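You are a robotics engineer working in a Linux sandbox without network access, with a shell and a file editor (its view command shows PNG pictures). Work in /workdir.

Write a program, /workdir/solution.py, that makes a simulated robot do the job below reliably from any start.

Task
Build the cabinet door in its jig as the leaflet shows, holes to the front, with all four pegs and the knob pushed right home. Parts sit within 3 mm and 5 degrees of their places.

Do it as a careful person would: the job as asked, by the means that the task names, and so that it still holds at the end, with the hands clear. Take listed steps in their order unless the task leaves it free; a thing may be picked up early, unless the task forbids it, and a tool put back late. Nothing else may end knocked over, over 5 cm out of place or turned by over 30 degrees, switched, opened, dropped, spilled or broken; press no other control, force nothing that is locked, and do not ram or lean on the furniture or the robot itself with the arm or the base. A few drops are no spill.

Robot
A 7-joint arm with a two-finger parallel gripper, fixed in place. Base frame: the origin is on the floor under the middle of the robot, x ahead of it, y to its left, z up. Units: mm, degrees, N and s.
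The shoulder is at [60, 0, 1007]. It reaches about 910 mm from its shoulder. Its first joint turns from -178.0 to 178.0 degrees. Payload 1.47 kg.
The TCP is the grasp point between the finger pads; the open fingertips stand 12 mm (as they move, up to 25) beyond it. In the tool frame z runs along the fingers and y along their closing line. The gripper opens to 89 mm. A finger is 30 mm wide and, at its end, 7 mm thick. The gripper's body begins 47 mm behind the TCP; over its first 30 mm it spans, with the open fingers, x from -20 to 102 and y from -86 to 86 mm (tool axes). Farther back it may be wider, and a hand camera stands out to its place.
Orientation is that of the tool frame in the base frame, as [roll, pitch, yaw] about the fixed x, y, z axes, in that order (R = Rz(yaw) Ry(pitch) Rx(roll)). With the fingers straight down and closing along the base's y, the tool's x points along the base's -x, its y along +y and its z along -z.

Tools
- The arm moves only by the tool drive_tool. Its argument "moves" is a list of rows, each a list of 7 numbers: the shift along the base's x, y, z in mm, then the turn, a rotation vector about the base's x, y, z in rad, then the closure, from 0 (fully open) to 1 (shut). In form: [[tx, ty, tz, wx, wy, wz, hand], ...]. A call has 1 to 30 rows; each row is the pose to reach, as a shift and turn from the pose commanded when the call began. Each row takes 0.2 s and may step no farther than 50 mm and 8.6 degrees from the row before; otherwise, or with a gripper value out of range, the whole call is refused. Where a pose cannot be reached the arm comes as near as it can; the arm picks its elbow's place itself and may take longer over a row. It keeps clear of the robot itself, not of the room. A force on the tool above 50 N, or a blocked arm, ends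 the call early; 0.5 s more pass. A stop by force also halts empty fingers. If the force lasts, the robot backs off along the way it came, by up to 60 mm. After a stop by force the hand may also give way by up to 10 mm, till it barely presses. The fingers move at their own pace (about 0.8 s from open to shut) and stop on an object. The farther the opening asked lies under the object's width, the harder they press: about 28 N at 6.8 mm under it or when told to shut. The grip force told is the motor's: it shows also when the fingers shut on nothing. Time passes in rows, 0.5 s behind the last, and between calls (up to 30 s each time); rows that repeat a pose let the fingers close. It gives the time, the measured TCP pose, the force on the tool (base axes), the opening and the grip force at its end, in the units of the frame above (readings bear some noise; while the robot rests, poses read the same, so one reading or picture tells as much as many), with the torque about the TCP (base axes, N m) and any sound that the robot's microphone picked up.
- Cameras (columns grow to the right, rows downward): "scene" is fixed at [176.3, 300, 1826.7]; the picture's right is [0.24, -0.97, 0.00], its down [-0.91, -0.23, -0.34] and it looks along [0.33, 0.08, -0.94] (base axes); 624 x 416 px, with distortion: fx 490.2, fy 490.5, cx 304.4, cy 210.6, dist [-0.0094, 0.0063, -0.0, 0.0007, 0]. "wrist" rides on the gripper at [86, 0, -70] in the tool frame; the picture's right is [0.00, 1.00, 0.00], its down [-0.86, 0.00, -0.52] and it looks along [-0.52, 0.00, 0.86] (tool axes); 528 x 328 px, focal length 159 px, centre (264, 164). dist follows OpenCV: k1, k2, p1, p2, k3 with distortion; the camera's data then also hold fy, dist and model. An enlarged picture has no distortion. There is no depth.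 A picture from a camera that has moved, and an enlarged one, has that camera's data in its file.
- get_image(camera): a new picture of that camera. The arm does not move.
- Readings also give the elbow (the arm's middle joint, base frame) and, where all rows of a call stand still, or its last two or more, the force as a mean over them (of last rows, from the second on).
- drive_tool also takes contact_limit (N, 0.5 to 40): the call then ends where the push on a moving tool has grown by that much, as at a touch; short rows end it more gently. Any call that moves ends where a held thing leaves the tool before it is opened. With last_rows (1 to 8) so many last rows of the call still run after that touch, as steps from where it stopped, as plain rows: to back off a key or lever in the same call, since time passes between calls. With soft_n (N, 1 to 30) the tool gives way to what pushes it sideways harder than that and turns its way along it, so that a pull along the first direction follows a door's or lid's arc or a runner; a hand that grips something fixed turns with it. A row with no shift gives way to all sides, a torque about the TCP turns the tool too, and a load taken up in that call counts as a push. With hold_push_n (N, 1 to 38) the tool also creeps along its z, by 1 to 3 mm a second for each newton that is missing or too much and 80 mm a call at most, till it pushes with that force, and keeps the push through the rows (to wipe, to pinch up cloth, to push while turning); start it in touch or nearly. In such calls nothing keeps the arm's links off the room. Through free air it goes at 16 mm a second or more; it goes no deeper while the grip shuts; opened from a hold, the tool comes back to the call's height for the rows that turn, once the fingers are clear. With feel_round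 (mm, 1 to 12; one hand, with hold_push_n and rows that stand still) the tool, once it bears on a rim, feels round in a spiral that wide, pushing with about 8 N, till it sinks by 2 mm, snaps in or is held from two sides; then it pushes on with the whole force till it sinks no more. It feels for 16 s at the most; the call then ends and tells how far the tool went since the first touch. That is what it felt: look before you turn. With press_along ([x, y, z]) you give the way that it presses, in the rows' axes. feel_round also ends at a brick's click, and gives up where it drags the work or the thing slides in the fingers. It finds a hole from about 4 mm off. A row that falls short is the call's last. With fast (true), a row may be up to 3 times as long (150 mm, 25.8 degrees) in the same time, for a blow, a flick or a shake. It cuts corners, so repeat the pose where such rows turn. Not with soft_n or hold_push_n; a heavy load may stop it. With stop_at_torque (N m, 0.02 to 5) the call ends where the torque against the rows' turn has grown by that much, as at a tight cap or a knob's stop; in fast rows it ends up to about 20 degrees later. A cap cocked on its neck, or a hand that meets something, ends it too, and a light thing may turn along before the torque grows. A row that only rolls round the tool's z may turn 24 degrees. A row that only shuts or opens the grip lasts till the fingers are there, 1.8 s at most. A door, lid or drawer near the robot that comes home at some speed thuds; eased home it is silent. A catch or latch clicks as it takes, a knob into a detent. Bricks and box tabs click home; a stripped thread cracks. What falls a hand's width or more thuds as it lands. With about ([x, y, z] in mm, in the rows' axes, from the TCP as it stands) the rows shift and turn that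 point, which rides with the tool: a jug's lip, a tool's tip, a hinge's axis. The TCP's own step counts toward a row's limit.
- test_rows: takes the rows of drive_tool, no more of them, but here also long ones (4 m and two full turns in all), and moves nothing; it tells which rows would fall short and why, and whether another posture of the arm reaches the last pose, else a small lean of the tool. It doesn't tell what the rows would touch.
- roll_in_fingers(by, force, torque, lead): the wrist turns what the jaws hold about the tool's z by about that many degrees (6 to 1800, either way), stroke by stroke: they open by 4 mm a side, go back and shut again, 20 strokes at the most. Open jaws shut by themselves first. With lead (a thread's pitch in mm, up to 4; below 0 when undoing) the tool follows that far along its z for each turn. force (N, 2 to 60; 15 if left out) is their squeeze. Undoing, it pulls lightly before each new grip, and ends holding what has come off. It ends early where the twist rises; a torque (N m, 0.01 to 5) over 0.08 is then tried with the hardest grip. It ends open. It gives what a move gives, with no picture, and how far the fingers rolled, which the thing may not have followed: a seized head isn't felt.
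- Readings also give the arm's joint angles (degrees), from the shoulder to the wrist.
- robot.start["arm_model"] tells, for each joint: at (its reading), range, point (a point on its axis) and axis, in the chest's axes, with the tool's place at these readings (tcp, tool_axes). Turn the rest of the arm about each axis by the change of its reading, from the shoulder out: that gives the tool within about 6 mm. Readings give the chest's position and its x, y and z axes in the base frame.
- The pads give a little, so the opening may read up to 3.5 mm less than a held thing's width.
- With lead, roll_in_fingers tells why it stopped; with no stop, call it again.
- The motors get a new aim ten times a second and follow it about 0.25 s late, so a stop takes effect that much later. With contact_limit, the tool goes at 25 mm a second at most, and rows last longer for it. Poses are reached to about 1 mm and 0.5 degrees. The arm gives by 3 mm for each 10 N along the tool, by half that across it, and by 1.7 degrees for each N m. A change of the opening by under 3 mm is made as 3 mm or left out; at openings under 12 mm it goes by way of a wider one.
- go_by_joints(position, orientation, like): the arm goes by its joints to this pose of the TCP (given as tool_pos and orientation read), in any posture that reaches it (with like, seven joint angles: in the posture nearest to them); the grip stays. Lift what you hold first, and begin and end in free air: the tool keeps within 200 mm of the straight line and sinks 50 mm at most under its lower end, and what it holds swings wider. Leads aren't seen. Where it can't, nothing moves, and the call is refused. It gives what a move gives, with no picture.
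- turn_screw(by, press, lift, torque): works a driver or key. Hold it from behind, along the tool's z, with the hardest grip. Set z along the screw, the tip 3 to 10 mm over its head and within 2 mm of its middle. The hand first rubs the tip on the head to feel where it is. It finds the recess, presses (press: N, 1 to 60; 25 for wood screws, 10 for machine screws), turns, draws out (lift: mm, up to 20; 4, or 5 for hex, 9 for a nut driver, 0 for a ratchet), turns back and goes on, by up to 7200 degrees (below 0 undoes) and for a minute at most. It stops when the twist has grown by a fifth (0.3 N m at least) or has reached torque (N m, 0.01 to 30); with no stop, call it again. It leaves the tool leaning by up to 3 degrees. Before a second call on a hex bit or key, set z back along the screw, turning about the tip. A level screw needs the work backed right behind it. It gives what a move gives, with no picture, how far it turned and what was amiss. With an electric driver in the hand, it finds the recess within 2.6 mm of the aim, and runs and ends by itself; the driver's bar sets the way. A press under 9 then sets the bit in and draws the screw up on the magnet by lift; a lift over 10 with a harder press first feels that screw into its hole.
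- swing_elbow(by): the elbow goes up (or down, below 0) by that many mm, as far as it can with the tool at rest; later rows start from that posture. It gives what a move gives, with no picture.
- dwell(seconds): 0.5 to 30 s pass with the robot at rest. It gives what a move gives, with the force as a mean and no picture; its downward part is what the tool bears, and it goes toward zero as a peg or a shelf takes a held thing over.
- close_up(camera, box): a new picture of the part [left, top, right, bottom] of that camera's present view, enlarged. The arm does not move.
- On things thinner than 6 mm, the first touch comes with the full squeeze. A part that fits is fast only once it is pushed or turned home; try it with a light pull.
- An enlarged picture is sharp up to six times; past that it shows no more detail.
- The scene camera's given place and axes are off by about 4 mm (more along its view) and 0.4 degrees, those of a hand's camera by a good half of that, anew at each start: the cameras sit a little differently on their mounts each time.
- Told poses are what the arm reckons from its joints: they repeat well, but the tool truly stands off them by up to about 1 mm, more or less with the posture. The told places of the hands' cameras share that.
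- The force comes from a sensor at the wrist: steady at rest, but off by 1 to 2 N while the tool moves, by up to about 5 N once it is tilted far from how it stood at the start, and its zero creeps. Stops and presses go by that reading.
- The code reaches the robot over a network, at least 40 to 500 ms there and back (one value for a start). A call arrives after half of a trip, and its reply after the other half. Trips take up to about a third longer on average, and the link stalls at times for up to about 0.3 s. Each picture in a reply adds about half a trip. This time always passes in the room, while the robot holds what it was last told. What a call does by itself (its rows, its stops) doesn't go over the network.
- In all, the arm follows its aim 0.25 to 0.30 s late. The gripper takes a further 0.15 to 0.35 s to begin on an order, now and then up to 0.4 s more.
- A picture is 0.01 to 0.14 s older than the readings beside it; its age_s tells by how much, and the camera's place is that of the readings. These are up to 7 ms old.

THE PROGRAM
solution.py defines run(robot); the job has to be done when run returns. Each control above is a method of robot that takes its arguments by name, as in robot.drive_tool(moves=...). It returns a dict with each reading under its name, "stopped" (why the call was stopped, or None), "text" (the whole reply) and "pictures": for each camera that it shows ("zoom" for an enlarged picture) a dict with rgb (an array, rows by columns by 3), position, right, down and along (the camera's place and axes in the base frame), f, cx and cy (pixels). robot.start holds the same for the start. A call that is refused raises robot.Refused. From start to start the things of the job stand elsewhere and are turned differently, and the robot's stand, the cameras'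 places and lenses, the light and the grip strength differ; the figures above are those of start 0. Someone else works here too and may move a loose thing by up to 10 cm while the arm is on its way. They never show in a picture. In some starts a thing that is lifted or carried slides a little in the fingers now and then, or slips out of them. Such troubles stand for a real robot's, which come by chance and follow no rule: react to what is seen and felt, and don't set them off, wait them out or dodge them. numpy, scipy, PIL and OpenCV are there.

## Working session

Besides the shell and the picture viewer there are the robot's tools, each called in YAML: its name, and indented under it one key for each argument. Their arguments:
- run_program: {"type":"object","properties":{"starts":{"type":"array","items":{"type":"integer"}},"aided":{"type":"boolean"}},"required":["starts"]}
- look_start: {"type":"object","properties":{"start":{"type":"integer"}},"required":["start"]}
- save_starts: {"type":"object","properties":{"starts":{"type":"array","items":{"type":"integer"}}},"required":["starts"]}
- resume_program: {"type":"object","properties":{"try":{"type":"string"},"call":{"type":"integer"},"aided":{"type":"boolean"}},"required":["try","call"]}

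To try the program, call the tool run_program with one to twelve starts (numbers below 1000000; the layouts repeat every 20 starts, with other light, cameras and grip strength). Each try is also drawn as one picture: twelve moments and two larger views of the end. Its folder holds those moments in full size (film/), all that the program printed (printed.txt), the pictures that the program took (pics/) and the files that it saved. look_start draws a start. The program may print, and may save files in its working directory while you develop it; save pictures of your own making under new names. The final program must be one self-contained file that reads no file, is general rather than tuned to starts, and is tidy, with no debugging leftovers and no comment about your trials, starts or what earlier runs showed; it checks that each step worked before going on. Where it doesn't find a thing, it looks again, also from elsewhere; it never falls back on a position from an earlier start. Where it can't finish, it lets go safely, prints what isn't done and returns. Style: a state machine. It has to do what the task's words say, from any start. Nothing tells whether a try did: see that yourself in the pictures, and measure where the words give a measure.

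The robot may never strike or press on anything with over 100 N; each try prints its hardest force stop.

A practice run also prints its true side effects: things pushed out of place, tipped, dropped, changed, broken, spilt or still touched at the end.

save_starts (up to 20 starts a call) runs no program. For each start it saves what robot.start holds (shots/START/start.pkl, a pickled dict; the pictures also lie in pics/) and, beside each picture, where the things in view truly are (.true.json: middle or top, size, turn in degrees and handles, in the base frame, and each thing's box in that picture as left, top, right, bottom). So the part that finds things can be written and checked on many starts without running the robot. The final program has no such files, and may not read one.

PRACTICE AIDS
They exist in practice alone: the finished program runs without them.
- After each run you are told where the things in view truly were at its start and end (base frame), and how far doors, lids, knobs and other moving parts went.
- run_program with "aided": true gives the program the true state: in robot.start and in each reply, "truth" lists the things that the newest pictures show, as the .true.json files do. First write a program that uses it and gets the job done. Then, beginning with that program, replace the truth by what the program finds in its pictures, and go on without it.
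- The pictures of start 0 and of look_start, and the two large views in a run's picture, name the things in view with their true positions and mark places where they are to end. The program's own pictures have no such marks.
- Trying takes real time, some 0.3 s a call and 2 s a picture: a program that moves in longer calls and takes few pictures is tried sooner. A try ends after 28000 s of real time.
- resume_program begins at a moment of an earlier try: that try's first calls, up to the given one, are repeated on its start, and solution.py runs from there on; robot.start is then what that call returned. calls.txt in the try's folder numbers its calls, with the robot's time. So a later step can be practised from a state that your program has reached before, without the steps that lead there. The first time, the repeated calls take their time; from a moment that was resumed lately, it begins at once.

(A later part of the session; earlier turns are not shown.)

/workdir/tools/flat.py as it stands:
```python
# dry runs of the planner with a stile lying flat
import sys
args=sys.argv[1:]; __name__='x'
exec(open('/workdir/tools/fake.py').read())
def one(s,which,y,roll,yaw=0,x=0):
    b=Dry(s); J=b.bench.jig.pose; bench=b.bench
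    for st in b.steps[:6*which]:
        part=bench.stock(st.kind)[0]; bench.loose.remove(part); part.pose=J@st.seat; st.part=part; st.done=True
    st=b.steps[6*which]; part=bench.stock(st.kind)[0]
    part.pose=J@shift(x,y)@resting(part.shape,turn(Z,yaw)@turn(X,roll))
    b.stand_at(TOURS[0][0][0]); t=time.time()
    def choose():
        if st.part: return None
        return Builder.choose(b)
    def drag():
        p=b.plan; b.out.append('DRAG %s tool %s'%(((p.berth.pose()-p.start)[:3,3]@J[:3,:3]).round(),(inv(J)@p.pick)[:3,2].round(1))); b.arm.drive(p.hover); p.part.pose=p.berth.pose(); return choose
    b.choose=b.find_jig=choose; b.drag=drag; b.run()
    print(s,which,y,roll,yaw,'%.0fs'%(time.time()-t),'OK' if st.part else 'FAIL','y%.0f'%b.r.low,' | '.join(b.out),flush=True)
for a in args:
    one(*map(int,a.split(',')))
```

run_program:
  starts: [420,421,422,423,424,425,426]
  aided: false

```text
start 420: the program ran to its end; ended at 843 s after 428 calls; force stops 0; side effects: none; picture: runs/050_start420/film.png
truly, at the start (base frame, mm): hinge stile middle [404.0, 416.0, 762.0], turned -43.0 degrees; knob stile middle [344.0, 390.0, 762.0], turned -48.0 degrees; end rail middle [212.0, 559.0, 829.0], turned -45.0 degrees; middle rail middle [269.0, 615.0, 829.0], turned -45.0 degrees; end rail middle [325.0, 672.0, 829.0], turned 135.0 degrees; door panel middle [636.0, 269.0, 808.0], turned -45.0 degrees; door panel middle [686.0, 318.0, 808.0], turned -45.0 degrees; square peg middle [527.0, 244.0, 766.0], turned -45.0 degrees; square peg middle [550.0, 215.0, 766.0], turned -43.0 degrees; square peg middle [583.0, 187.0, 766.0], turned -45.0 degrees; square peg middle [607.0, 159.0, 766.0], turned -42.0 degrees; wooden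 knob middle [649.0, 122.0, 772.0], turned -45.0 degrees
truly, at the end (base frame, mm): hinge stile middle [484.0, 484.0, 802.0], turned -45.0 degrees; knob stile middle [484.0, 485.0, 957.0], turned -45.0 degrees; end rail middle [394.0, 575.0, 880.0], turned -45.0 degrees; middle rail middle [484.0, 485.0, 880.0], turned -45.0 degrees; end rail middle [574.0, 394.0, 880.0], turned 135.0 degrees; door panel middle [438.0, 530.0, 879.0], turned 135.0 degrees; door panel middle [528.0, 440.0, 879.0], turned -45.0 degrees; square peg middle [386.0, 567.0, 950.0], turned -45.0 degrees; square peg middle [567.0, 386.0, 810.0], turned -45.0 degrees; square peg middle [567.0, 387.0, 950.0], turned -45.0 degrees; square peg middle [386.0, 567.0, 810.0], turned -45.0 degrees; wooden knob middle [521.0, 422.0, 961.0], turned 135.0 degrees
The door is built.

start 421: the program ran to its end; ended at 1486 s after 582 calls; force stops 4, the hardest at 50 N; side effects: none; picture: runs/050_start421/film.png
truly, at the start (base frame, mm): hinge stile middle [439.0, 244.0, 762.0], turned -46.0 degrees; knob stile middle [407.0, 179.0, 762.0], turned -46.0 degrees; end rail middle [247.0, 382.0, 829.0], turned -45.0 degrees; middle rail middle [304.0, 438.0, 829.0], turned -45.0 degrees; end rail middle [361.0, 495.0, 829.0], turned 135.0 degrees; door panel middle [672.0, 92.0, 808.0], turned -45.0 degrees; door panel middle [721.0, 142.0, 808.0], turned -45.0 degrees; square peg middle [561.0, 69.0, 766.0], turned -40.0 degrees; square peg middle [590.0, 39.0, 766.0], turned -45.0 degrees; square peg middle [619.0, 11.0, 766.0], turned -45.0 degrees; square peg middle [647.0, -18.0, 766.0], turned -45.0 degrees; wooden knob middle [739.0, -82.0, 760.0], turned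 -42.0 degrees
truly, at the end (base frame, mm): hinge stile middle [520.0, 308.0, 802.0], turned -45.0 degrees; knob stile middle [397.0, 218.0, 762.0], turned -48.0 degrees; end rail middle [429.0, 398.0, 880.0], turned -45.0 degrees; middle rail middle [520.0, 308.0, 880.0], turned -44.0 degrees; end rail middle [610.0, 218.0, 880.0], turned 136.0 degrees; door panel middle [474.0, 353.0, 879.0], turned -45.0 degrees; door panel middle [565.0, 263.0, 879.0], turned -45.0 degrees; square peg middle [561.0, 69.0, 766.0], turned -40.0 degrees; square peg middle [590.0, 39.0, 766.0], turned -45.0 degrees; square peg middle [619.0, 11.0, 766.0], turned -45.0 degrees; square peg middle [647.0, -18.0, 766.0], turned -45.0 degrees; wooden knob middle [739.0, -82.0, 760.0], turned -42.0 degrees
find_jig: the jig was not found
carry: the part has left the fingers
drag: stopped in row 3: the force on the tool passed its limit at 50 N (the readings are from after the stop); the commanded pose is now the measured one
drag: stopped in row 3: the force on the tool passed its limit at 50 N (the readings are from after the stop); the commanded pose is now the measured one
drag: stopped in row 2: the force on the tool passed its limit at 50 N (the readings are from after the stop); the commanded pose is now the measured one
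drag: stopped in row 3: the force on the tool passed its limit at 50 N (the readings are from after the stop); the commanded pose is now the measured one
Not done: knob stile, lower left peg, lower right peg, upper left peg, upper right peg, knob

start 422: the program ran to its end; ended at 708 s after 451 calls; force stops 0; side effects: none; picture: runs/050_start422/film.png
truly, at the start (base frame, mm): hinge stile middle [379.0, 268.0, 762.0], turned -47.0 degrees; knob stile middle [296.0, 252.0, 762.0], turned -46.0 degrees; end rail middle [141.0, 417.0, 829.0], turned -45.0 degrees; middle rail middle [198.0, 474.0, 829.0], turned -45.0 degrees; end rail middle [254.0, 530.0, 829.0], turned 135.0 degrees; door panel middle [566.0, 127.0, 808.0], turned -45.0 degrees; door panel middle [615.0, 177.0, 808.0], turned -45.0 degrees; square peg middle [462.0, 100.0, 766.0], turned -52.0 degrees; square peg middle [489.0, 69.0, 766.0], turned -40.0 degrees; square peg middle [517.0, 37.0, 766.0], turned -40.0 degrees; square peg middle [541.0, 23.0, 766.0], turned -47.0 degrees; wooden knob middle [614.0, -63.0, 760.0], turned -64.0 degrees
truly, at the end (base frame, mm): hinge stile middle [413.0, 343.0, 802.0], turned -45.0 degrees; knob stile middle [413.0, 343.0, 957.0], turned -45.0 degrees; end rail middle [323.0, 433.0, 880.0], turned -45.0 degrees; middle rail middle [413.0, 343.0, 880.0], turned -45.0 degrees; end rail middle [503.0, 253.0, 880.0], turned 135.0 degrees; door panel middle [368.0, 387.0, 879.0], turned -45.0 degrees; door panel middle [458.0, 298.0, 879.0], turned -45.0 degrees; square peg middle [496.0, 246.0, 950.0], turned -45.0 degrees; square peg middle [315.0, 426.0, 810.0], turned 135.0 degrees; square peg middle [496.0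, 245.0, 810.0], turned -45.0 degrees; square peg middle [315.0, 426.0, 950.0], turned 135.0 degrees; wooden knob middle [450.0, 281.0, 961.0], turned -45.0 degrees
The door is built.

start 423: the program ran to its end; ended at 617 s after 409 calls; force stops 0; side effects: none; picture: runs/050_start423/film.png
truly, at the start (base frame, mm): hinge stile middle [433.0, 281.0, 762.0], turned -42.0 degrees; knob stile middle [371.0, 244.0, 762.0], turned -45.0 degrees; end rail middle [212.0, 417.0, 829.0], turned -45.0 degrees; middle rail middle [269.0, 474.0, 829.0], turned -45.0 degrees; end rail middle [325.0, 530.0, 829.0], turned 135.0 degrees; door panel middle [636.0, 127.0, 808.0], turned -45.0 degrees; door panel middle [686.0, 177.0, 808.0], turned -45.0 degrees; square peg middle [526.0, 104.0, 766.0], turned -39.0 degrees; square peg middle [566.0, 61.0, 766.0], turned -46.0 degrees; square peg middle [583.0, 46.0, 766.0], turned -45.0 degrees; square peg middle [612.0, 18.0, 766.0], turned -45.0 degrees; wooden knob middle [649.0, -20.0, 772.0], turned -45.0 degrees
truly, at the end (base frame, mm): hinge stile middle [484.0, 343.0, 802.0], turned -45.0 degrees; knob stile middle [484.0, 343.0, 957.0], turned -45.0 degrees; end rail middle [394.0, 433.0, 880.0], turned -45.0 degrees; middle rail middle [484.0, 343.0, 880.0], turned -45.0 degrees; end rail middle [574.0, 253.0, 880.0], turned 135.0 degrees; door panel middle [438.0, 388.0, 879.0], turned -45.0 degrees; door panel middle [529.0, 298.0, 879.0], turned -45.0 degrees; square peg middle [566.0, 245.0, 810.0], turned -45.0 degrees; square peg middle [386.0, 426.0, 950.0], turned -44.0 degrees; square peg middle [567.0, 246.0, 950.0], turned -45.0 degrees; square peg middle [386.0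, 426.0, 810.0], turned 136.0 degrees; wooden knob middle [521.0, 281.0, 961.0], turned 135.0 degrees
The door is built.

start 424: the program ran to its end; ended at 696 s after 401 calls; force stops 0; side effects: none; picture: runs/050_start424/film.png
truly, at the start (base frame, mm): hinge stile middle [505.0, 274.0, 762.0], turned -40.0 degrees; knob stile middle [440.0, 229.0, 762.0], turned -44.0 degrees; end rail middle [283.0, 417.0, 829.0], turned -45.0 degrees; middle rail middle [339.0, 474.0, 829.0], turned -45.0 degrees; end rail middle [396.0, 530.0, 829.0], turned 135.0 degrees; door panel middle [707.0, 127.0, 808.0], turned -45.0 degrees; door panel middle [757.0, 177.0, 808.0], turned -45.0 degrees; square peg middle [604.0, 103.0, 766.0], turned -47.0 degrees; square peg middle [634.0, 72.0, 766.0], turned -46.0 degrees; square peg middle [659.0, 43.0, 766.0], turned -48.0 degrees; square peg middle [681.0, 12.0, 766.0], turned -44.0 degrees; wooden knob middle [720.0, -20.0, 772.0], turned -45.0 degrees
truly, at the end (base frame, mm): hinge stile middle [554.0, 343.0, 802.0], turned -45.0 degrees; knob stile middle [555.0, 344.0, 958.0], turned -45.0 degrees; end rail middle [464.0, 433.0, 880.0], turned -45.0 degrees; middle rail middle [555.0, 343.0, 880.0], turned -45.0 degrees; end rail middle [645.0, 253.0, 880.0], turned 135.0 degrees; door panel middle [509.0, 388.0, 879.0], turned -45.0 degrees; door panel middle [600.0, 298.0, 879.0], turned -45.0 degrees; square peg middle [637.0, 246.0, 950.0], turned -45.0 degrees; square peg middle [637.0, 245.0, 810.0], turned -45.0 degrees; square peg middle [457.0, 426.0, 950.0], turned -45.0 degrees; square peg middle [457.0, 426.0, 810.0], turned -45.0 degrees; wooden knob middle [591.0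, 281.0, 961.0], turned 135.0 degrees
The door is built.

start 425: the program ran to its end; ended at 638 s after 408 calls; force stops 0; side effects: none; picture: runs/050_start425/film.png
truly, at the start (base frame, mm): hinge stile middle [355.0, 280.0, 762.0], turned -51.0 degrees; knob stile middle [304.0, 225.0, 762.0], turned -44.0 degrees; end rail middle [141.0, 417.0, 829.0], turned -45.0 degrees; middle rail middle [198.0, 474.0, 829.0], turned -45.0 degrees; end rail middle [255.0, 530.0, 829.0], turned 135.0 degrees; door panel middle [566.0, 127.0, 808.0], turned -45.0 degrees; door panel middle [615.0, 177.0, 808.0], turned -45.0 degrees; square peg middle [456.0, 103.0, 766.0], turned -45.0 degrees; square peg middle [489.0, 69.0, 766.0], turned -47.0 degrees; square peg middle [510.0, 46.0, 766.0], turned -46.0 degrees; square peg middle [549.0, 14.0, 766.0], turned -43.0 degrees; wooden knob middle [612.0, -81.0, 751.0], turned 140.0 degrees
truly, at the end (base frame, mm): hinge stile middle [413.0, 343.0, 802.0], turned -45.0 degrees; knob stile middle [413.0, 343.0, 957.0], turned -45.0 degrees; end rail middle [323.0, 433.0, 880.0], turned -45.0 degrees; middle rail middle [413.0, 343.0, 880.0], turned -45.0 degrees; end rail middle [503.0, 253.0, 880.0], turned 135.0 degrees; door panel middle [368.0, 388.0, 879.0], turned -45.0 degrees; door panel middle [457.0, 299.0, 879.0], turned -45.0 degrees; square peg middle [496.0, 245.0, 950.0], turned -45.0 degrees; square peg middle [496.0, 245.0, 810.0], turned -45.0 degrees; square peg middle [315.0, 426.0, 950.0], turned -44.0 degrees; square peg middle [315.0, 426.0, 810.0], turned 135.0 degrees; wooden knob middle [450.0, 281.0, 961.0], turned -45.0 degrees
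The door is built.

start 426: the program ran to its end; ended at 734 s after 415 calls; force stops 0; side effects: none; picture: runs/050_start426/film.png
truly, at the start (base frame, mm): hinge stile middle [328.0, 322.0, 762.0], turned -43.0 degrees; knob stile middle [258.0, 271.0, 762.0], turned -58.0 degrees; end rail middle [106.0, 453.0, 829.0], turned -45.0 degrees; middle rail middle [163.0, 509.0, 829.0], turned -45.0 degrees; end rail middle [219.0, 566.0, 829.0], turned 135.0 degrees; door panel middle [530.0, 163.0, 808.0], turned -45.0 degrees; door panel middle [580.0, 212.0, 808.0], turned -45.0 degrees; square peg middle [428.0, 136.0, 766.0], turned -53.0 degrees; square peg middle [452.0, 104.0, 766.0], turned -44.0 degrees; square peg middle [488.0, 75.0, 766.0], turned -44.0 degrees; square peg middle [506.0, 53.0, 766.0], turned -45.0 degrees; wooden knob middle [538.0, -22.0, 751.0], turned -176.0 degrees
truly, at the end (base frame, mm): hinge stile middle [378.0, 378.0, 802.0], turned -45.0 degrees; knob stile middle [378.0, 378.0, 957.0], turned -45.0 degrees; end rail middle [288.0, 468.0, 880.0], turned -45.0 degrees; middle rail middle [378.0, 378.0, 880.0], turned -45.0 degrees; end rail middle [469.0, 288.0, 880.0], turned 135.0 degrees; door panel middle [334.0, 422.0, 879.0], turned -45.0 degrees; door panel middle [424.0, 332.0, 879.0], turned -45.0 degrees; square peg middle [280.0, 461.0, 810.0], turned 135.0 degrees; square peg middle [460.0, 281.0, 810.0], turned -45.0 degrees; square peg middle [461.0, 281.0, 950.0], turned -45.0 degrees; square peg middle [280.0, 460.0, 950.0], turned -45.0 degrees; wooden knob middle [415.0, 316.0, 961.0], turned 135.0 degrees
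The door is built.
```

View /workdir/runs/050_start421/film.png

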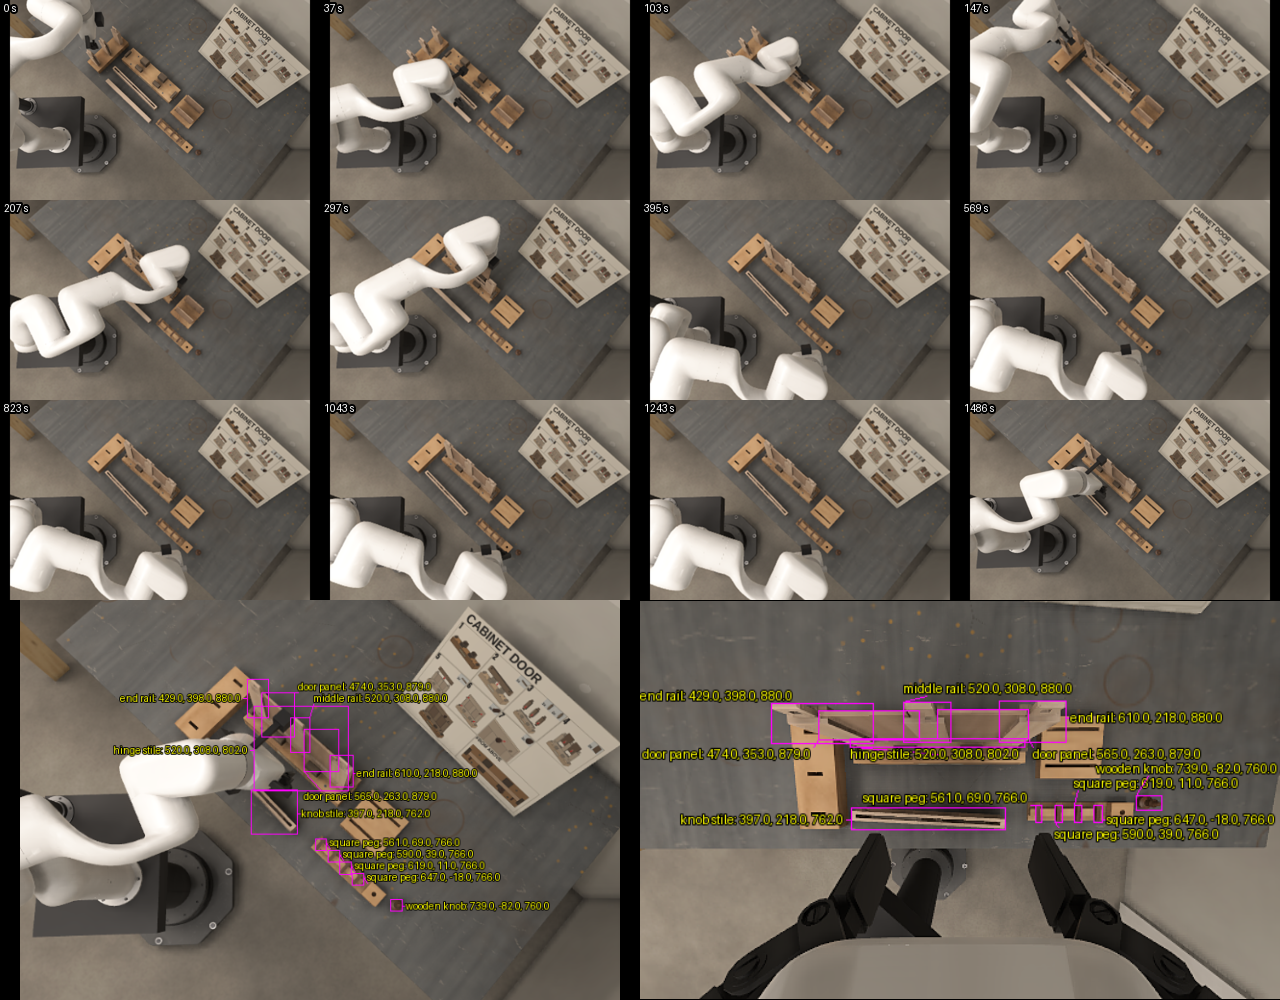

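```bash
cd /workdir; ls runs/050_start421 runs/050_start421/film; ls runs/050_start421/pics | wc -l; head -5 runs/050_start421/calls.txt | cut -c1-400; cat tools/replay.py; ls tools dev
```

```text
runs/050_start421:
calls.txt
film
film.png
pics
printed.txt
solution.py

runs/050_start421/film:
00_0s.png
01_37s.png
02_103s.png
03_147s.png
04_207s.png
05_297s.png
06_395s.png
07_569s.png
08_823s.png
09_1043s.png
10_1243s.png
11_1486s.png
492
1 5.7 s drive_tool
2 6.1 s close_up
3 9.8 s drive_tool
4 10.2 s close_up
5 13.9 s drive_tool
# upto(run, n): replay a run's record with the run's own source up to call n; returns (globals, builder)
exec(open('/workdir/tools/data.py').read())
def upto(run,n):
    src=open(f'/workdir/runs/{run}/solution.py').read()
    import os,tempfile; os.chdir(tempfile.mkdtemp())
    g={'__name__':'__main__'}; exec(compile(src,'old','exec'),g)
    r=Replay(run); r.calls=r.calls[:n]; b=g['Builder'](r)
    plan=g['Planner'].plan
    def stop(self):
        if r.k>=n: raise EndOfRecord()
        return plan(self)
    g['Planner'].plan=stop
    try: b.run()
    except EndOfRecord: pass
    g['Planner'].plan=plan
    return g,b
dev:
belief.py
draw.py
e1.py
e2.py
e3.py
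e4.py
e5.py
e6.py
explore_lib.py
fault.py
flat.py
flatp.py
fpanel.py
fpeg.py
trace.py
xlib.py

tools:
data.py
drops.py
ed.py
fake.py
fakeall.sh
fallen.py
fcases.py
fixt.py
flat.py
grab.py
grab_tour.py
held.py
heldall.sh
heldp.py
hosts.py
hp.sh
joints.py
knob.py
knobs.py
kpath.py
landings.py
lev.py
lg.sh
limbs.py
ln.sh
looks.py
mem.py
mksights.py
mont.py
monte.py
monte.sh
moved.py
mshow.sh
msome.sh
one_sight.py
panelreach.py
pegs.py
pushes.py
replay.py
shapefit.py
slides.py
smoke.py
snap.py
st.sh
stock.py
stock1.py
stockall.sh
tangle.py
test_find.py
test_sight.py
test_survey.py
tri.py
verdict.py
why.py
```

```bash
cd /workdir && python3 - <<'E'
import cv2,numpy as np,glob
fs=sorted(glob.glob('runs/050_start421/film/*.png'))
ims=[cv2.imread(f) for f in fs]
print(ims[0].shape)
sel=[0,6,7,8,9,10]
out=[]
for k in sel:
    im=ims[k]; h,w=im.shape[:2]
    c=im[int(h*.12):int(h*.8),int(w*.2):int(w*.7)]
    c=cv2.resize(c,None,fx=1.5,fy=1.5,interpolation=cv2.INTER_CUBIC)
    cv2.putText(c,fs[k].split('/')[-1],(5,15),0,0.5,(0,255,255),1)
    out.append(c)
cv2.imwrite('/tmp/m421.png',np.vstack([np.hstack(out[:3]),np.hstack(out[3:])]))
E
awk 'NR>=205 && NR<=330' runs/050_start421/calls.txt | awk '{printf "%s:%s:%s ", $1,$2,substr($4,1,2)} END{print ""}'; ls runs/050_start421/pics | head -3; cat dev/trace.py; cat dev/flat.py; cat tools/st.sh
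```

```text
(400, 640, 3)
205:346.6:cl 206:346.7:cl 207:346.8:cl 208:349.3:dr 209:349.6:cl 210:349.7:cl 211:354.3:dr 212:354.6:cl 213:354.7:cl 214:360.0:dr 215:364.6:dr 216:365.1:cl 217:365.2:cl 218:365.6:cl 219:365.7:cl 220:395.4:dr 221:398.4:dr 222:398.7:cl 223:414.0:dr 224:416.6:dr 225:418.6:dr 226:419.4:dr 227:420.4:dr 228:421.6:dr 229:424.1:dr 230:427.6:dr 231:430.7:dr 232:432.5:dr 233:432.9:cl 234:432.9:cl 235:433.0:cl 236:435.5:dr 237:435.9:cl 238:436.0:cl 239:440.5:dr 240:440.9:cl 241:441.0:cl 242:446.3:dr 243:450.7:dr 244:451.0:cl 245:451.1:cl 246:451.6:cl 247:451.7:cl 248:481.8:dr 249:485.4:dr 250:485.7:cl 251:501.1:dr 252:503.7:dr 253:505.8:dr 254:506.6:dr 255:507.6:dr 256:508.8:dr 257:511.5:dr 258:515.0:dr 259:518.3:dr 260:520.5:dr 261:520.8:cl 262:520.9:cl 263:521.0:cl 264:522.7:dr 265:523.0:cl 266:523.1:cl 267:527.8:dr 268:528.1:cl 269:528.2:cl 270:533.6:dr 271:538.0:dr 272:538.3:cl 273:538.4:cl 274:538.9:cl 275:539.0:cl 276:568.7:dr 277:571.4:dr 278:571.8:cl 279:587.1:dr 280:589.7:dr 281:591.7:dr 282:592.5:dr 283:594.5:dr 284:595.4:dr 285:598.9:dr 286:602.1:dr 287:603.9:dr 288:604.2:cl 289:604.3:cl 290:604.4:cl 291:606.9:dr 292:607.2:cl 293:607.3:cl 294:611.9:dr 295:612.2:cl 296:612.3:cl 297:617.6:dr 298:622.0:dr 299:622.4:cl 300:622.5:cl 301:623.0:cl 302:623.1:cl 303:652.0:dr 304:655.4:dr 305:655.8:cl 306:671.4:dr 307:674.0:dr 308:676.2:dr 309:677.0:dr 310:677.9:dr 311:679.0:dr 312:681.6:dr 313:685.0:dr 314:688.2:dr 315:689.2:sw 316:690.8:dr 317:691.2:cl 318:691.2:cl 319:691.3:cl 320:693.2:dr 321:693.5:cl 322:693.6:cl 323:698.1:dr 324:698.5:cl 325:698.6:cl 326:703.2:dr 327:707.5:dr 328:707.9:cl 329:708.0:cl 330:708.5:cl 
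000_scene.json
000_scene.png
000_wrist.json
# ======================= dev tracing (not part of the program) =======================
import pickle, time, traceback, sys, re
np.set_printoptions(precision=2, suppress=True, linewidth=200)
_RECS = [open('rec0.pkl', 'wb')]; _LOG = open('log.txt', 'w'); _B = [None]; _N = [0]; _CALLS = [0]; _TRUTH = [None]; _NOW = []; _VIEWS = []
NAMES = {id(v): k for k, v in list(globals().items()) if isinstance(v, Shape)}
TRUE_NAMES = {'HINGE_STILE': 'hinge stile', 'KNOB_STILE': 'knob stile', 'END_RAIL': 'end rail', 'MIDDLE_RAIL': 'middle rail', 'PANEL': 'door panel', 'PEG': 'square peg', 'KNOB': 'wooden knob'}
def _dump(x):
    if _RECS[-1].tell() > 33e6: _RECS.append(open('rec%d.pkl' % len(_RECS), 'wb'))
    pickle.dump(x, _RECS[-1]); _RECS[-1].flush()
def log(*a):
    print(*a, file=_LOG); _LOG.flush()
def _J():
    b = _B[0]
    return b.bench.jig.pose if b and b.bench else np.eye(4)
def _name(t):
    return NAMES.get(id(getattr(t, 'shape', None)), 'door')
def _truth(r):
    if r.get('truth'):
        J = _J(); old = _TRUTH[0] or set()
        now = {'%s %s y%.0f t%.0f' % (t['name'], apply(inv(J), t['centre']).round(1), (t['yaw'] - heading(J[:3, 0]) + 180) % 360 - 180, t.get('tilt', -1)) for t in r['truth'] if 'centre' in t}
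        for s in sorted(now - old): log('      TRUE', s)
        _TRUTH[0] = old | now
        _NOW.extend(t for t in r['truth'] if 'centre' in t)
def _err(part):
    c = [(part.place - t['centre']) @ _J()[:3, :3] for t in _NOW if t['name'] == TRUE_NAMES.get(_name(part))]
    if not c: return 'err ?'
    e = min(c, key=np.linalg.norm)
    return ('ERR %s' if np.linalg.norm(e) > 2.5 else 'err %s') % e.round(1)
_call = Arm.call
def call(self, control, **a):
    _CALLS[0] += 1
    r = _call(self, control, **a)
    J = _J()
    _dump((control, a, r if control == 'close_up' else {k: v for k, v in r.items() if k != 'pictures'}))
    if 'tool_pos' in r and control not in ('close_up', 'get_image'):
        extra = ''; del _NOW[:]; del _VIEWS[:]
        if control == 'drive_tool':
            m = np.array(a['moves'][-1]); extra = 'n%d %s r%.0f %s' % (len(a['moves']), (m[:3] @ J[:3, :3]).round(1), np.degrees(np.linalg.norm(m[3:6])), {k: v for k, v in a.items() if k != 'moves'} or '')
        known = ('time', 'tool_pos', 'orientation', 'ft_force', 'moment', 'finger_gap', 'gripper_force', 'joint angles', 'elbow', 'chest', 'mean', 'joints allow')
        text = ' / '.join(l for l in r['text'].splitlines() if not l.startswith(known))
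        text = re.sub('the force on the tool changed by as much as was asked[^/]*', 'touch ', text)
        log('   #%d t%.0f' % (_CALLS[0], r['time']), control[:5], extra, '->', apply(inv(J), r['tool_pos']).round(1), 'F', (np.array(r['ft_force']) @ J[:3, :3]).round().astype(int), 'gap', r['finger_gap'], 'sq%.0f' % r['gripper_force'], text[:260], np.round(r['joint angles']).astype(int) if control != 'drive_tool' or 'reach' in text else '')
    _truth(r)
    return r
Arm.call = call
_look = Eyes.look
def look(self, *a, **k):
    _VIEWS.append(_look(self, *a, **k)); return _VIEWS[-1]
Eyes.look = look
def _draw(views, traced, things):
    _N[0] += 1
    ims = [overlay(v, traced, things) for v in views[:4]]
    h = max(i.shape[0] for i in ims)
    cv2.imwrite('m%03d.jpg' % _N[0], np.hstack([np.pad(i, ((0, h - i.shape[0]), (0, 0), (0, 0))) for i in ims]), [1, 92])
def _moved(u, p):
    J = _J()
    return '%s at %s d %s %s' % (_name(u), apply(inv(J), u.place).round(1), ((u.place - p[:3, 3]) @ J[:3, :3]).round(1), (six_of(u.pose @ inv(p))[3:] @ J[:3, :3]).round(1))
_sight = Builder.sight
def sight(self, part, *a, **k):
    p = part.pose; del _VIEWS[:]
    s = _sight(self, part, *a, **k); host = self.plan.berth.host
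    _draw(_VIEWS, [part, host], [host] + [t for t in self.bench.things() if t not in self.bench.door and t.shape is not host.shape])
    log('  M%03d sight %.2f' % (_N[0], s), _moved(part, p), _err(part), 'host', six_of(inv(self.plan.berth.nominal) @ host.pose).round(1), 'proud %.1f' % self.plan.berth.proud(part))
    return s
Builder.sight = sight
_confirm = Bench.confirm
def confirm(self, views, part):
    p = part.pose; del _RATED[:]
    s = _confirm(self, views, part)
    _draw(views, [part], self.things())
    log('  M%03d confirm' % _N[0], s, ' '.join(_RATED), _moved(part, p), _err(part))
    return s
Bench.confirm = confirm
_RATED = []
_examine = Swarm.examine
def examine(self, pose, level, **k):
    r, t = _examine(self, pose, level, **k); t.r = r; _RATED.append('%.0f%s' % (100 * r, '' if level else '/')); return r, t
Swarm.examine = examine
_take = Bench.take_stock
def take_stock(self, views, doubted):
    old = self.loose[:]
    _take(self, views, doubted)
    _draw([views[k] for k in (0, -3, -5, -2)], self.things(), self.things())
    log('  M%03d stock' % _N[0], len(self.loose), 'mounts', [six_of(m.pose).round(1) for m in _B[0].eyes.mounts.values()], 'MISSING %s' % [NAMES[id(k.shape)] for k in self.kinds.values() if self.missing(k)] if len(self.loose) + len(self.door) < 12 else '')
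    for part in self.loose:
        if part not in old or 'ERR' in _err(part): log('  found' if part not in old else '  kept', _name(part), '%.2f' % part.r, six_of(inv(_J()) @ part.pose).round(), _err(part))
Bench.take_stock = take_stock
_init = Builder.__init__
def init(self, robot):
    _init(self, robot); _B[0] = self; _dump(robot.start)
Builder.__init__ = init
def _wrap(name):
    f = getattr(Builder, name)
    @functools.wraps(f)
    def g(self, *a, **k):
        log('==', name, self.step.name if self.step else '', 'cpu %.0f' % time.process_time(),
            'grip w%d c%.0f gap %d %s %s' % (self.plan.grip.width, self.plan.grip.cost, self.plan.gap, (inv(_J()) @ self.plan.pick)[:3, 2].round(2), 'HOME' if self.plan.berth.final else 'perch') if name == 'grasp' else '')
        try: return f(self, *a, **k)
        except Trouble as t:
            log('!! TROUBLE', t); raise
        except Exception:
            log('!! CRASH', traceback.format_exc()); raise
    setattr(Builder, name, g)
for _n in 'find_jig calibrate survey approach grasp fit press check inspect recover finish give_up look_around carry release drag lever let_go feel_seated trace_slip'.split():
    if hasattr(Builder, _n): _wrap(_n)
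# ======================= dev: let each stile fall flat by an own release; stop after the knob stile =======================
_F = {'rng': None, 'todo': {0, 6}}
_carry = Builder.carry
@functools.wraps(_carry)
def carry(self):
    arm = self.arm
    if _F['rng'] is None:
        _F['rng'] = np.random.default_rng(int(np.asarray(arm.robot.start['pictures']['scene']['rgb']).sum()) % 100000)
    rng = _F['rng']; k = self.steps.index(self.step)
    if k in _F['todo']:
        _F['todo'].remove(k)
        J = self.bench.jig.pose; part = arm.held
        roll = rng.choice([-1, 1]); y = rng.uniform(-105, -75)
        goal = J @ shift(rng.uniform(-20, 20), y + 10 * roll, (95 if k == 0 or roll > 0 else 260)) @ turn(Z, rng.uniform(-4, 4)) @ turn(X, roll * (35 if k == 0 or roll > 0 else 15))
        self.go(goal @ inv(arm.in_hand))
        log('** own release of', self.step.name, 'at', apply(inv(_J()), part.place).round(), roll)
        arm.held = None
        arm.set_gap(60); arm.set_gap(0)
        raise Slip('own release')
    return _carry(self)
Builder.carry = carry
_choose = Builder.choose
@functools.wraps(_choose)
def choose(self):
    return None if self.steps[6].part else _choose(self)
Builder.choose = choose
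#!/bin/sh
# st.sh run... : compact story of a run: troubles, releases, perches, drags, finds
for r in "$@"; do echo "--- $r"; awk '/^== (grasp)/{if ($0 !~ /HOME/ || $0 ~ /w45/) print; next} /^== (drag|lever|let_go|give_up|press|feel_seated)/{print; next} /own release|TROUBLE|CRASH|MISSING|ERR/{print; t=1; next} t && /^  found/{print} t==1 && /TRUE/{print; t=2}' /workdir/runs/$r/log.txt | sed 's/  */ /g; s/\[ /[/g; s/ \]/]/g; s/mounts.*)]//; s/; the commanded.*//' | cut -c1-${W:-150}; done
```

View /tmp/m421.png

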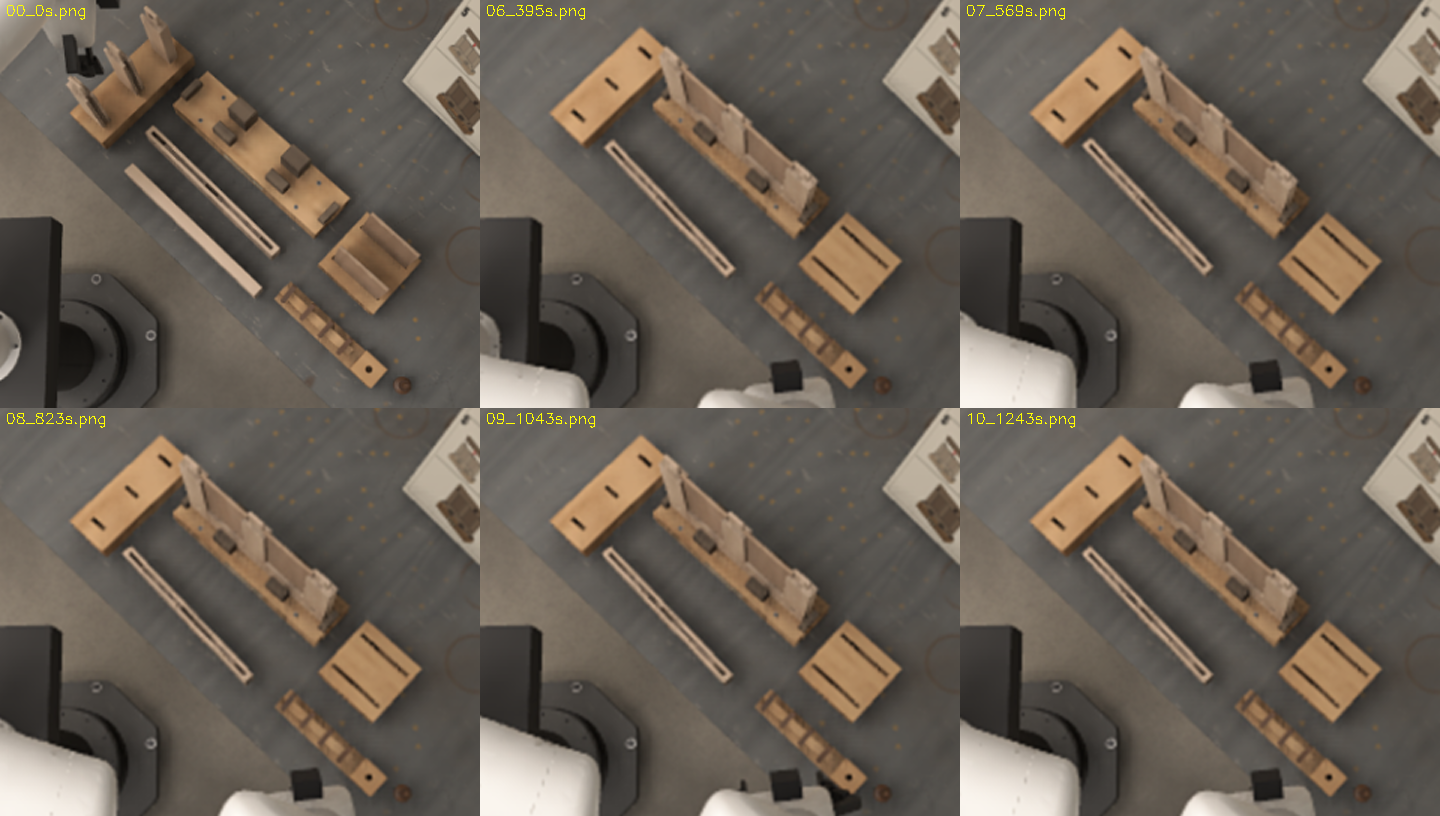

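```bash
cd /workdir && cat tools/monte.py tools/monte.sh tools/msome.sh tools/mshow.sh; cat tools/fake.py; cat tools/ed.py; grep -l "== drag" runs/*/log.txt | while read f; do echo $f $(grep "== drag" $f | awk '{print $3,$4}' | sort | uniq -c | tr '\n' ' '); done
```

```text
# dry runs with a part fallen at a random level pose: monte.py KIND SEED.. (KIND: h r k p n)
import sys, io
args=sys.argv[1:]; __name__='x'
exec(open('/workdir/tools/fake.py').read())
def snap(seed):
    d=pickle.load(open('/workdir/data/snap_%d.pkl'%seed,'rb')); s=int(d['run'].split('start')[1])%20; b=Dry(s); bench=b.bench
    for n,p in d['fixtures'].items(): bench.fixtures[globals()[n]].pose=p
    J=bench.jig.pose
    for st in b.steps[:d['step']]:
        part=bench.stock(st.kind)[0]; bench.loose.remove(part); part.pose=J@st.seat; st.part=part; st.done=True
    bench.loose[:]=[Thing(globals()[n],p) for n,p in d['loose']]; st=b.steps[d['step']]
    b.stand_at(TOURS[0][0][0]); return b,st,bench.stock(st.kind)[0],J,s
def setup(kind,seed):
    if kind=='s': return snap(seed)
    rng=np.random.default_rng([ord(kind),seed]); s=int(rng.integers(20))
    if kind=='f': case=pickle.load(open('/workdir/data/fcases.pkl','rb'))[seed]; s=case[0]
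    b=Dry(s); J=b.bench.jig.pose; bench=b.bench
    k={'h':0,'r':int(rng.integers(1,4)),'k':6,'p':int(rng.integers(7,11)),'n':11,'l':int(rng.integers(4,6)),'f':5}[kind]
    if kind in 'pl': k={'p':10,'l':5}[kind]
    for st in b.steps[:k]:
        part=bench.stock(st.kind)[0]; bench.loose.remove(part); part.pose=J@st.seat; st.part=part; st.done=True
    st=b.steps[k]; part=bench.stock(st.kind)[0]
    if kind=='f':
        part.pose=J@nudge(np.array(case[2])); bench.stock(b.steps[6].kind)[0].pose=J@nudge(np.array(case[3]))
    while kind!='f':
        u=rng.uniform
        if kind in 'hk': x,y,att=u(-25,25),u(-125 if kind=='h' else -200,-50),turn(Z,rng.normal()*6)@turn(X,90*rng.integers(4))
        if kind=='r': x,y,att=u(-330,140),u(-190,-50),turn(Z,u(0,360))@[turn(X,90),turn(X,90),turn(X,90),turn(Y,90),turn(Y,-90)][rng.integers(5)]
        if kind=='l': x,y,att=*((u(-100,200),u(-140,-50)) if seed<100 and u()>.002 else (u(-100,420),u(-140,110))),turn(Z,u(0,360))@turn(X,90)
        if kind=='p': x,y,att=u(-200,350),u(-205,-15),turn(Z,u(0,360))
        if kind=='n': x,y,att=u(-150,490),u(-205,-15),turn(Z,u(0,360))@(turn(X,-KNOB_LEAN) if u()<.8 else turn(X,90))
        ok=False
        for z in (0,8,22,26,40) if kind in 'pn' else (0,):
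            part.pose=J@shift(x,y,z)@resting(part.shape,att)
            if part.clearance(bench.obstacles(but=part),1)>-0.05: ok=z==0 or min(t.shape.distance(apply(inv(t.pose)@J,[[x,y,z-1]]),1) for t in bench.fixtures.values())<0; break
        if ok: break
    b.stand_at(TOURS[0][0][0]); return b,st,part,J,s
def one(kind,seed):
    b,st,part,J,s=setup(kind,seed); t=time.time(); P=inv(J)@part.pose
    def choose():
        if part in b.bench.door or len(b.out)>7: return None
        return Builder.choose(b)
    def drag():
        p=b.plan; b.out.append('DRAG %s'%((p.berth.pose()-p.start)[:3,3]@J[:3,:2]).round()); b.arm.drive(p.hover); p.part.pose=p.berth.pose()
        w=unit((p.berth.pose()-p.start)[:3,3])@J[:3,1]
        if p.part.shape in STILES and abs(p.part.pose[2,2])>.9 and abs(w)>.6: p.part.pose=p.part.pose@turn(X,-90*np.sign(w*(p.part.pose[:3,0]@J[:3,0])))
        b.bench.let_settle(p.part)
        low=shift(z=740)@resting(p.part.shape,p.part.pose)
        if Thing(p.part.shape,low).clearance(b.bench.things(but=p.part),1)>-1: p.part.pose=low
        return choose
    def lever():
        p=b.plan; flush=np.less(apart(p.start,p.berth.pose()),[10,6]).all(); b.out.append('DRAG-%s %s%s'%('LEVER' if flush else 'PUSH',(inv(J)@p.berth.pose())[:2,3].round(),'LS'[int(p.berth.seat[1,3]>-50)])); b.arm.drive(p.hover); b.arm.drive(shift(z=100)@p.berth.pose()@p.grip.pose)
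        p.part.pose=p.berth.host.pose@turn(X,-90*flush)@p.berth.seat
        return choose
    b.lever=lever
    def look_around():
        b.out.append('LOOK'); b.stand_at(TOURS[0][0][0]); b.stand_at(TOURS[0][-1][0]); return choose
    b.look_around=look_around
    def recover(): return Builder.recover(b)
    b.recover=recover
    b.choose=b.find_jig=choose; b.drag=drag
    with contextlib.redirect_stdout(io.StringIO()) as o: b.run()
    good=part in b.bench.door
    print(kind,seed,'L%d'%s,'%.0fs'%(time.time()-t),'OK' if good else 'FAIL',st.name,P[:3,3].round(),'x',P[:3,0].round(1),'y',P[:3,1].round(1),'low%.0f'%b.r.low,'|'.join(o[:3]+' P'*('PERCH' in o) if o[:4]!='DRAG' else o for o in b.out),o.getvalue().split('\n')[0],flush=True)
if args:
    for a in args[1:]: one(args[0],int(a))
# monte.sh OUT "KINDS" FIRST LAST
cd /workdir; export OMP_NUM_THREADS=1; : > $1
for k in $2; do for i in $(seq $3 $4); do echo $k $i; done; done | xargs -P2 -L1 timeout 900 python3 tools/monte.py >> $1 2>&1
# msome.sh OUT k1 k2 .. (like p8 n3)
cd /workdir; export OMP_NUM_THREADS=1; o=$1; shift; : > $o
for c in "$@"; do echo $c | sed 's/^./& /'; done | xargs -P2 -L1 timeout ${T:-200} python3 tools/monte.py >> $o 2>&1
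sed 's/  */ /g; s/\. / /g; s/\[ /[/g; s/\.\]/]/g; s/ \]/]/g; s/approach: there is //; s/ the [a-z ]*$//; s/ x \[.*\] low/ low/' $o | cut -c1-170
for k in h r k p n l f; do n=$(grep -c "^$k " $1); [ $n -gt 0 ] && echo "$k: $(grep "^$k " $1 | grep -c ' OK ')/$n"; done
grep -v " OK " $1 | sed 's/  */ /g; s/\. / /g; s/\[ /[/g; s/\.\]/]/g; s/ \]/]/g; s/FAIL //; s/approach: there is //; s/ the [a-z ]*$//' | cut -c1-${2:-170}
# kinematic dry run of planner + travel on the 20 layouts (dev only)
exec(open('/workdir/tools/data.py').read())
NAMES={id(v):k for k,v in list(globals().items()) if isinstance(v,Shape)}
def layout(s):
    T=json.load(open(glob.glob(f'/workdir/shots/{s}/pics/*scene*.true.json')[0]))
    T=T if isinstance(T,list) else T.get('things',T)
    m=[t for t in T if t['name']=='middle rail'][0]; R=turn(Z,m['yaw'])
    J=shift(*(np.array(m['centre'])-apply(R,[-245,-60,89])))@R
    S={'hinge stile':HINGE_STILE,'knob stile':KNOB_STILE,'end rail':END_RAIL,'middle rail':MIDDLE_RAIL,'door panel':PANEL,'square peg':PEG,'wooden knob':KNOB}
    parts=[]
    for t in T:
        if t['name'] in S:
            p=shift(*t['centre'])@turn(Z,t['yaw'])
            if t['name']=='square peg' and abs((inv(J)@p)[1,1])<0.7: p=p@turn(Z,90)
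            if t['name']=='wooden knob':
                if s in (6,14,17): p=shift(*t['centre'])@R@turn(Z,{6:108,14:161,17:-13}[s])
                p=p@(turn(X,-90) if t['tilt']==0 else turn(X,90) if t['tilt']==180 else turn(X,-KNOB_LEAN))
                if t['tilt']: p=shift(z=740)@resting(KNOB,p)
            parts.append(Thing(S[t['name']],p))
    return J,parts
class Fake:
    class Refused(Exception): pass
    def __init__(self,s):
        self.start=pickle.load(open(f'/workdir/shots/{s}/start.pkl','rb')); self.k=Kinematics(self.start); self.k.low-=6; self.k.high+=6; self.k.NEAREST=110
        self.j=np.array(self.start['joint angles']); self.p=self.k.forward(self.j)[0]; self.g=88.7; self.b=None; self.n=0; self.low=0
    def reply(self,text=''):
        return {'tool_pos':self.p[:3,3],'orientation':Rotation.from_matrix(self.p[:3,:3]).as_euler('xyz',degrees=True),'joint angles':self.j,'ft_force':[0,0,0],'finger_gap':self.g,'stopped':None,'text':text}
    def drive_tool(self,moves,**k):
        p0=self.p.copy(); self.n+=len(moves); assert len(moves)<=30
        for m in np.array(moves):
            p=p0.copy(); p[:3,3]+=m[:3]; p[:3,:3]=Rotation.from_rotvec(m[3:6]).as_matrix()@p[:3,:3]
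            d,a=apart(p,self.p); assert d<49 and a<8.5,(d,a)
            j=self.k.solve(p,self.j,relax=False)
            if j is None or abs(j[2])>100:
                o=self.k.postures(p); j=min(o,key=lambda e:abs(e[1]-self.j)[6])[1] if o else j
            if j is None: print('OOR',self.j); return self.reply('out of reach')
            self.p,self.j=p,j
            if self.b.arm.held: self.low=min(self.low,(inv(self.b.bench.jig.pose)@p@self.b.arm.in_hand)[1,3])
        self.g=max(88.8*(1-m[6]),self.b.plan.grip.width if self.b.plan else 0)
        return self.reply()
    def swing_elbow(self,by):
        j=self.k.solve(self.p,self.j); self.j=self.j if j is None else j; return self.reply()
    def go_by_joints(self,position,orientation,like):
        self.n+=1
        self.p=shift(*position); self.p[:3,:3]=Rotation.from_euler('xyz',orientation,degrees=True).as_matrix(); self.j=np.array(like); return self.reply()
class Dry(Builder):
    def __init__(self,s,steps=None):
        r=Fake(s); r.b=self; self.r=r
        Builder.__init__(self,r); J,parts=layout(s)
        self.bench=b=Bench(Thing(JIG,J),self.steps); b.loose=parts
        b.fixtures.update({RAIL_RACK:Thing(RAIL_RACK,J@shift(-245,-60)),PANEL_RACK:Thing(PANEL_RACK,J@shift(260,-10)),TRAY:Thing(TRAY,J@shift(290,-140))})
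        self.eyes.look=lambda *a:None; b.confirm=lambda *a:True; self.out=[]
    def sight(self,*a): return 1
    def recover(self): print('RECOVER at',self.step.name,apply(inv(self.bench.jig.pose),self.arm.pose[:3,3]))
    def inspect(self): pass
    def grasp(self):
        p=self.plan; J=self.bench.jig.pose; t=inv(J)@p.pick; e=p.berth.seat@p.grip.pose
        d=lambda t:'%d/%d%s'%(np.degrees(np.arccos(np.clip(-t[2,2],-1,1)))+.5,heading(t[:3,2]) if t[2,2]>-.99 else heading(t[:3,0]),'^' if t[2,0]>.1 else 'v' if t[2,0]<-.1 else '')
        self.out.append('%s c%.0f g%d %s>%s%s s%.0f,%.0f'%(NAMES[id(p.part.shape)][:3],p.grip.cost,p.gap-p.grip.width,d(t),d(e),('' if p.berth.final else ' PERCH')+' TIP'*p.tipped+(' SKEW%d@%s'%(p.grip.skew,p.grip.pose[[0,2],3].round()))*bool(p.grip.skew)+' LOW'*(p.berth.mouth==118),self.planner.strain(p.hover),self.planner.strain(p.berth.porch@p.grip.pose)))
        return Builder.grasp(self)
if __name__=='__main__':
    for s in map(int,sys.argv[1:]):
        t=time.time(); b=Dry(s); b.find_jig=b.choose; b.run()
        print(s,'%.0fs'%(time.time()-t),'rows',b.r.n,'y%.0f'%b.r.low,' | '.join(b.out))
def sub(f,a,b,n=1):
    f='/workdir/'+f
    s=open(f).read(); assert a in s,(f,a); open(f,'w').write(s.replace(a,b) if n==0 else s.replace(a,b,n))
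runs/024_start3/log.txt 1 knob stile
runs/025_start42/log.txt 1 hinge stile
runs/025_start46/log.txt 4 right panel
runs/029_start163/log.txt 19 right panel
runs/031_start222/log.txt 15 right panel
runs/031_start223/log.txt 17 right panel
runs/032_start228/log.txt 1 middle rail
runs/036_start297/log.txt 2 knob stile
runs/038_start308/log.txt 1 right rail
runs/039_start318/log.txt 2 knob stile
runs/039_start319/log.txt 7 right panel
runs/043_start350/log.txt 1 right panel
runs/044_start373/log.txt 1 right panel
runs/046_start377/log.txt 2 right panel
runs/047_start394/log.txt 1 hinge stile
runs/047_start396/log.txt 1 hinge stile
runs/049_start117/log.txt 1 upper right
```

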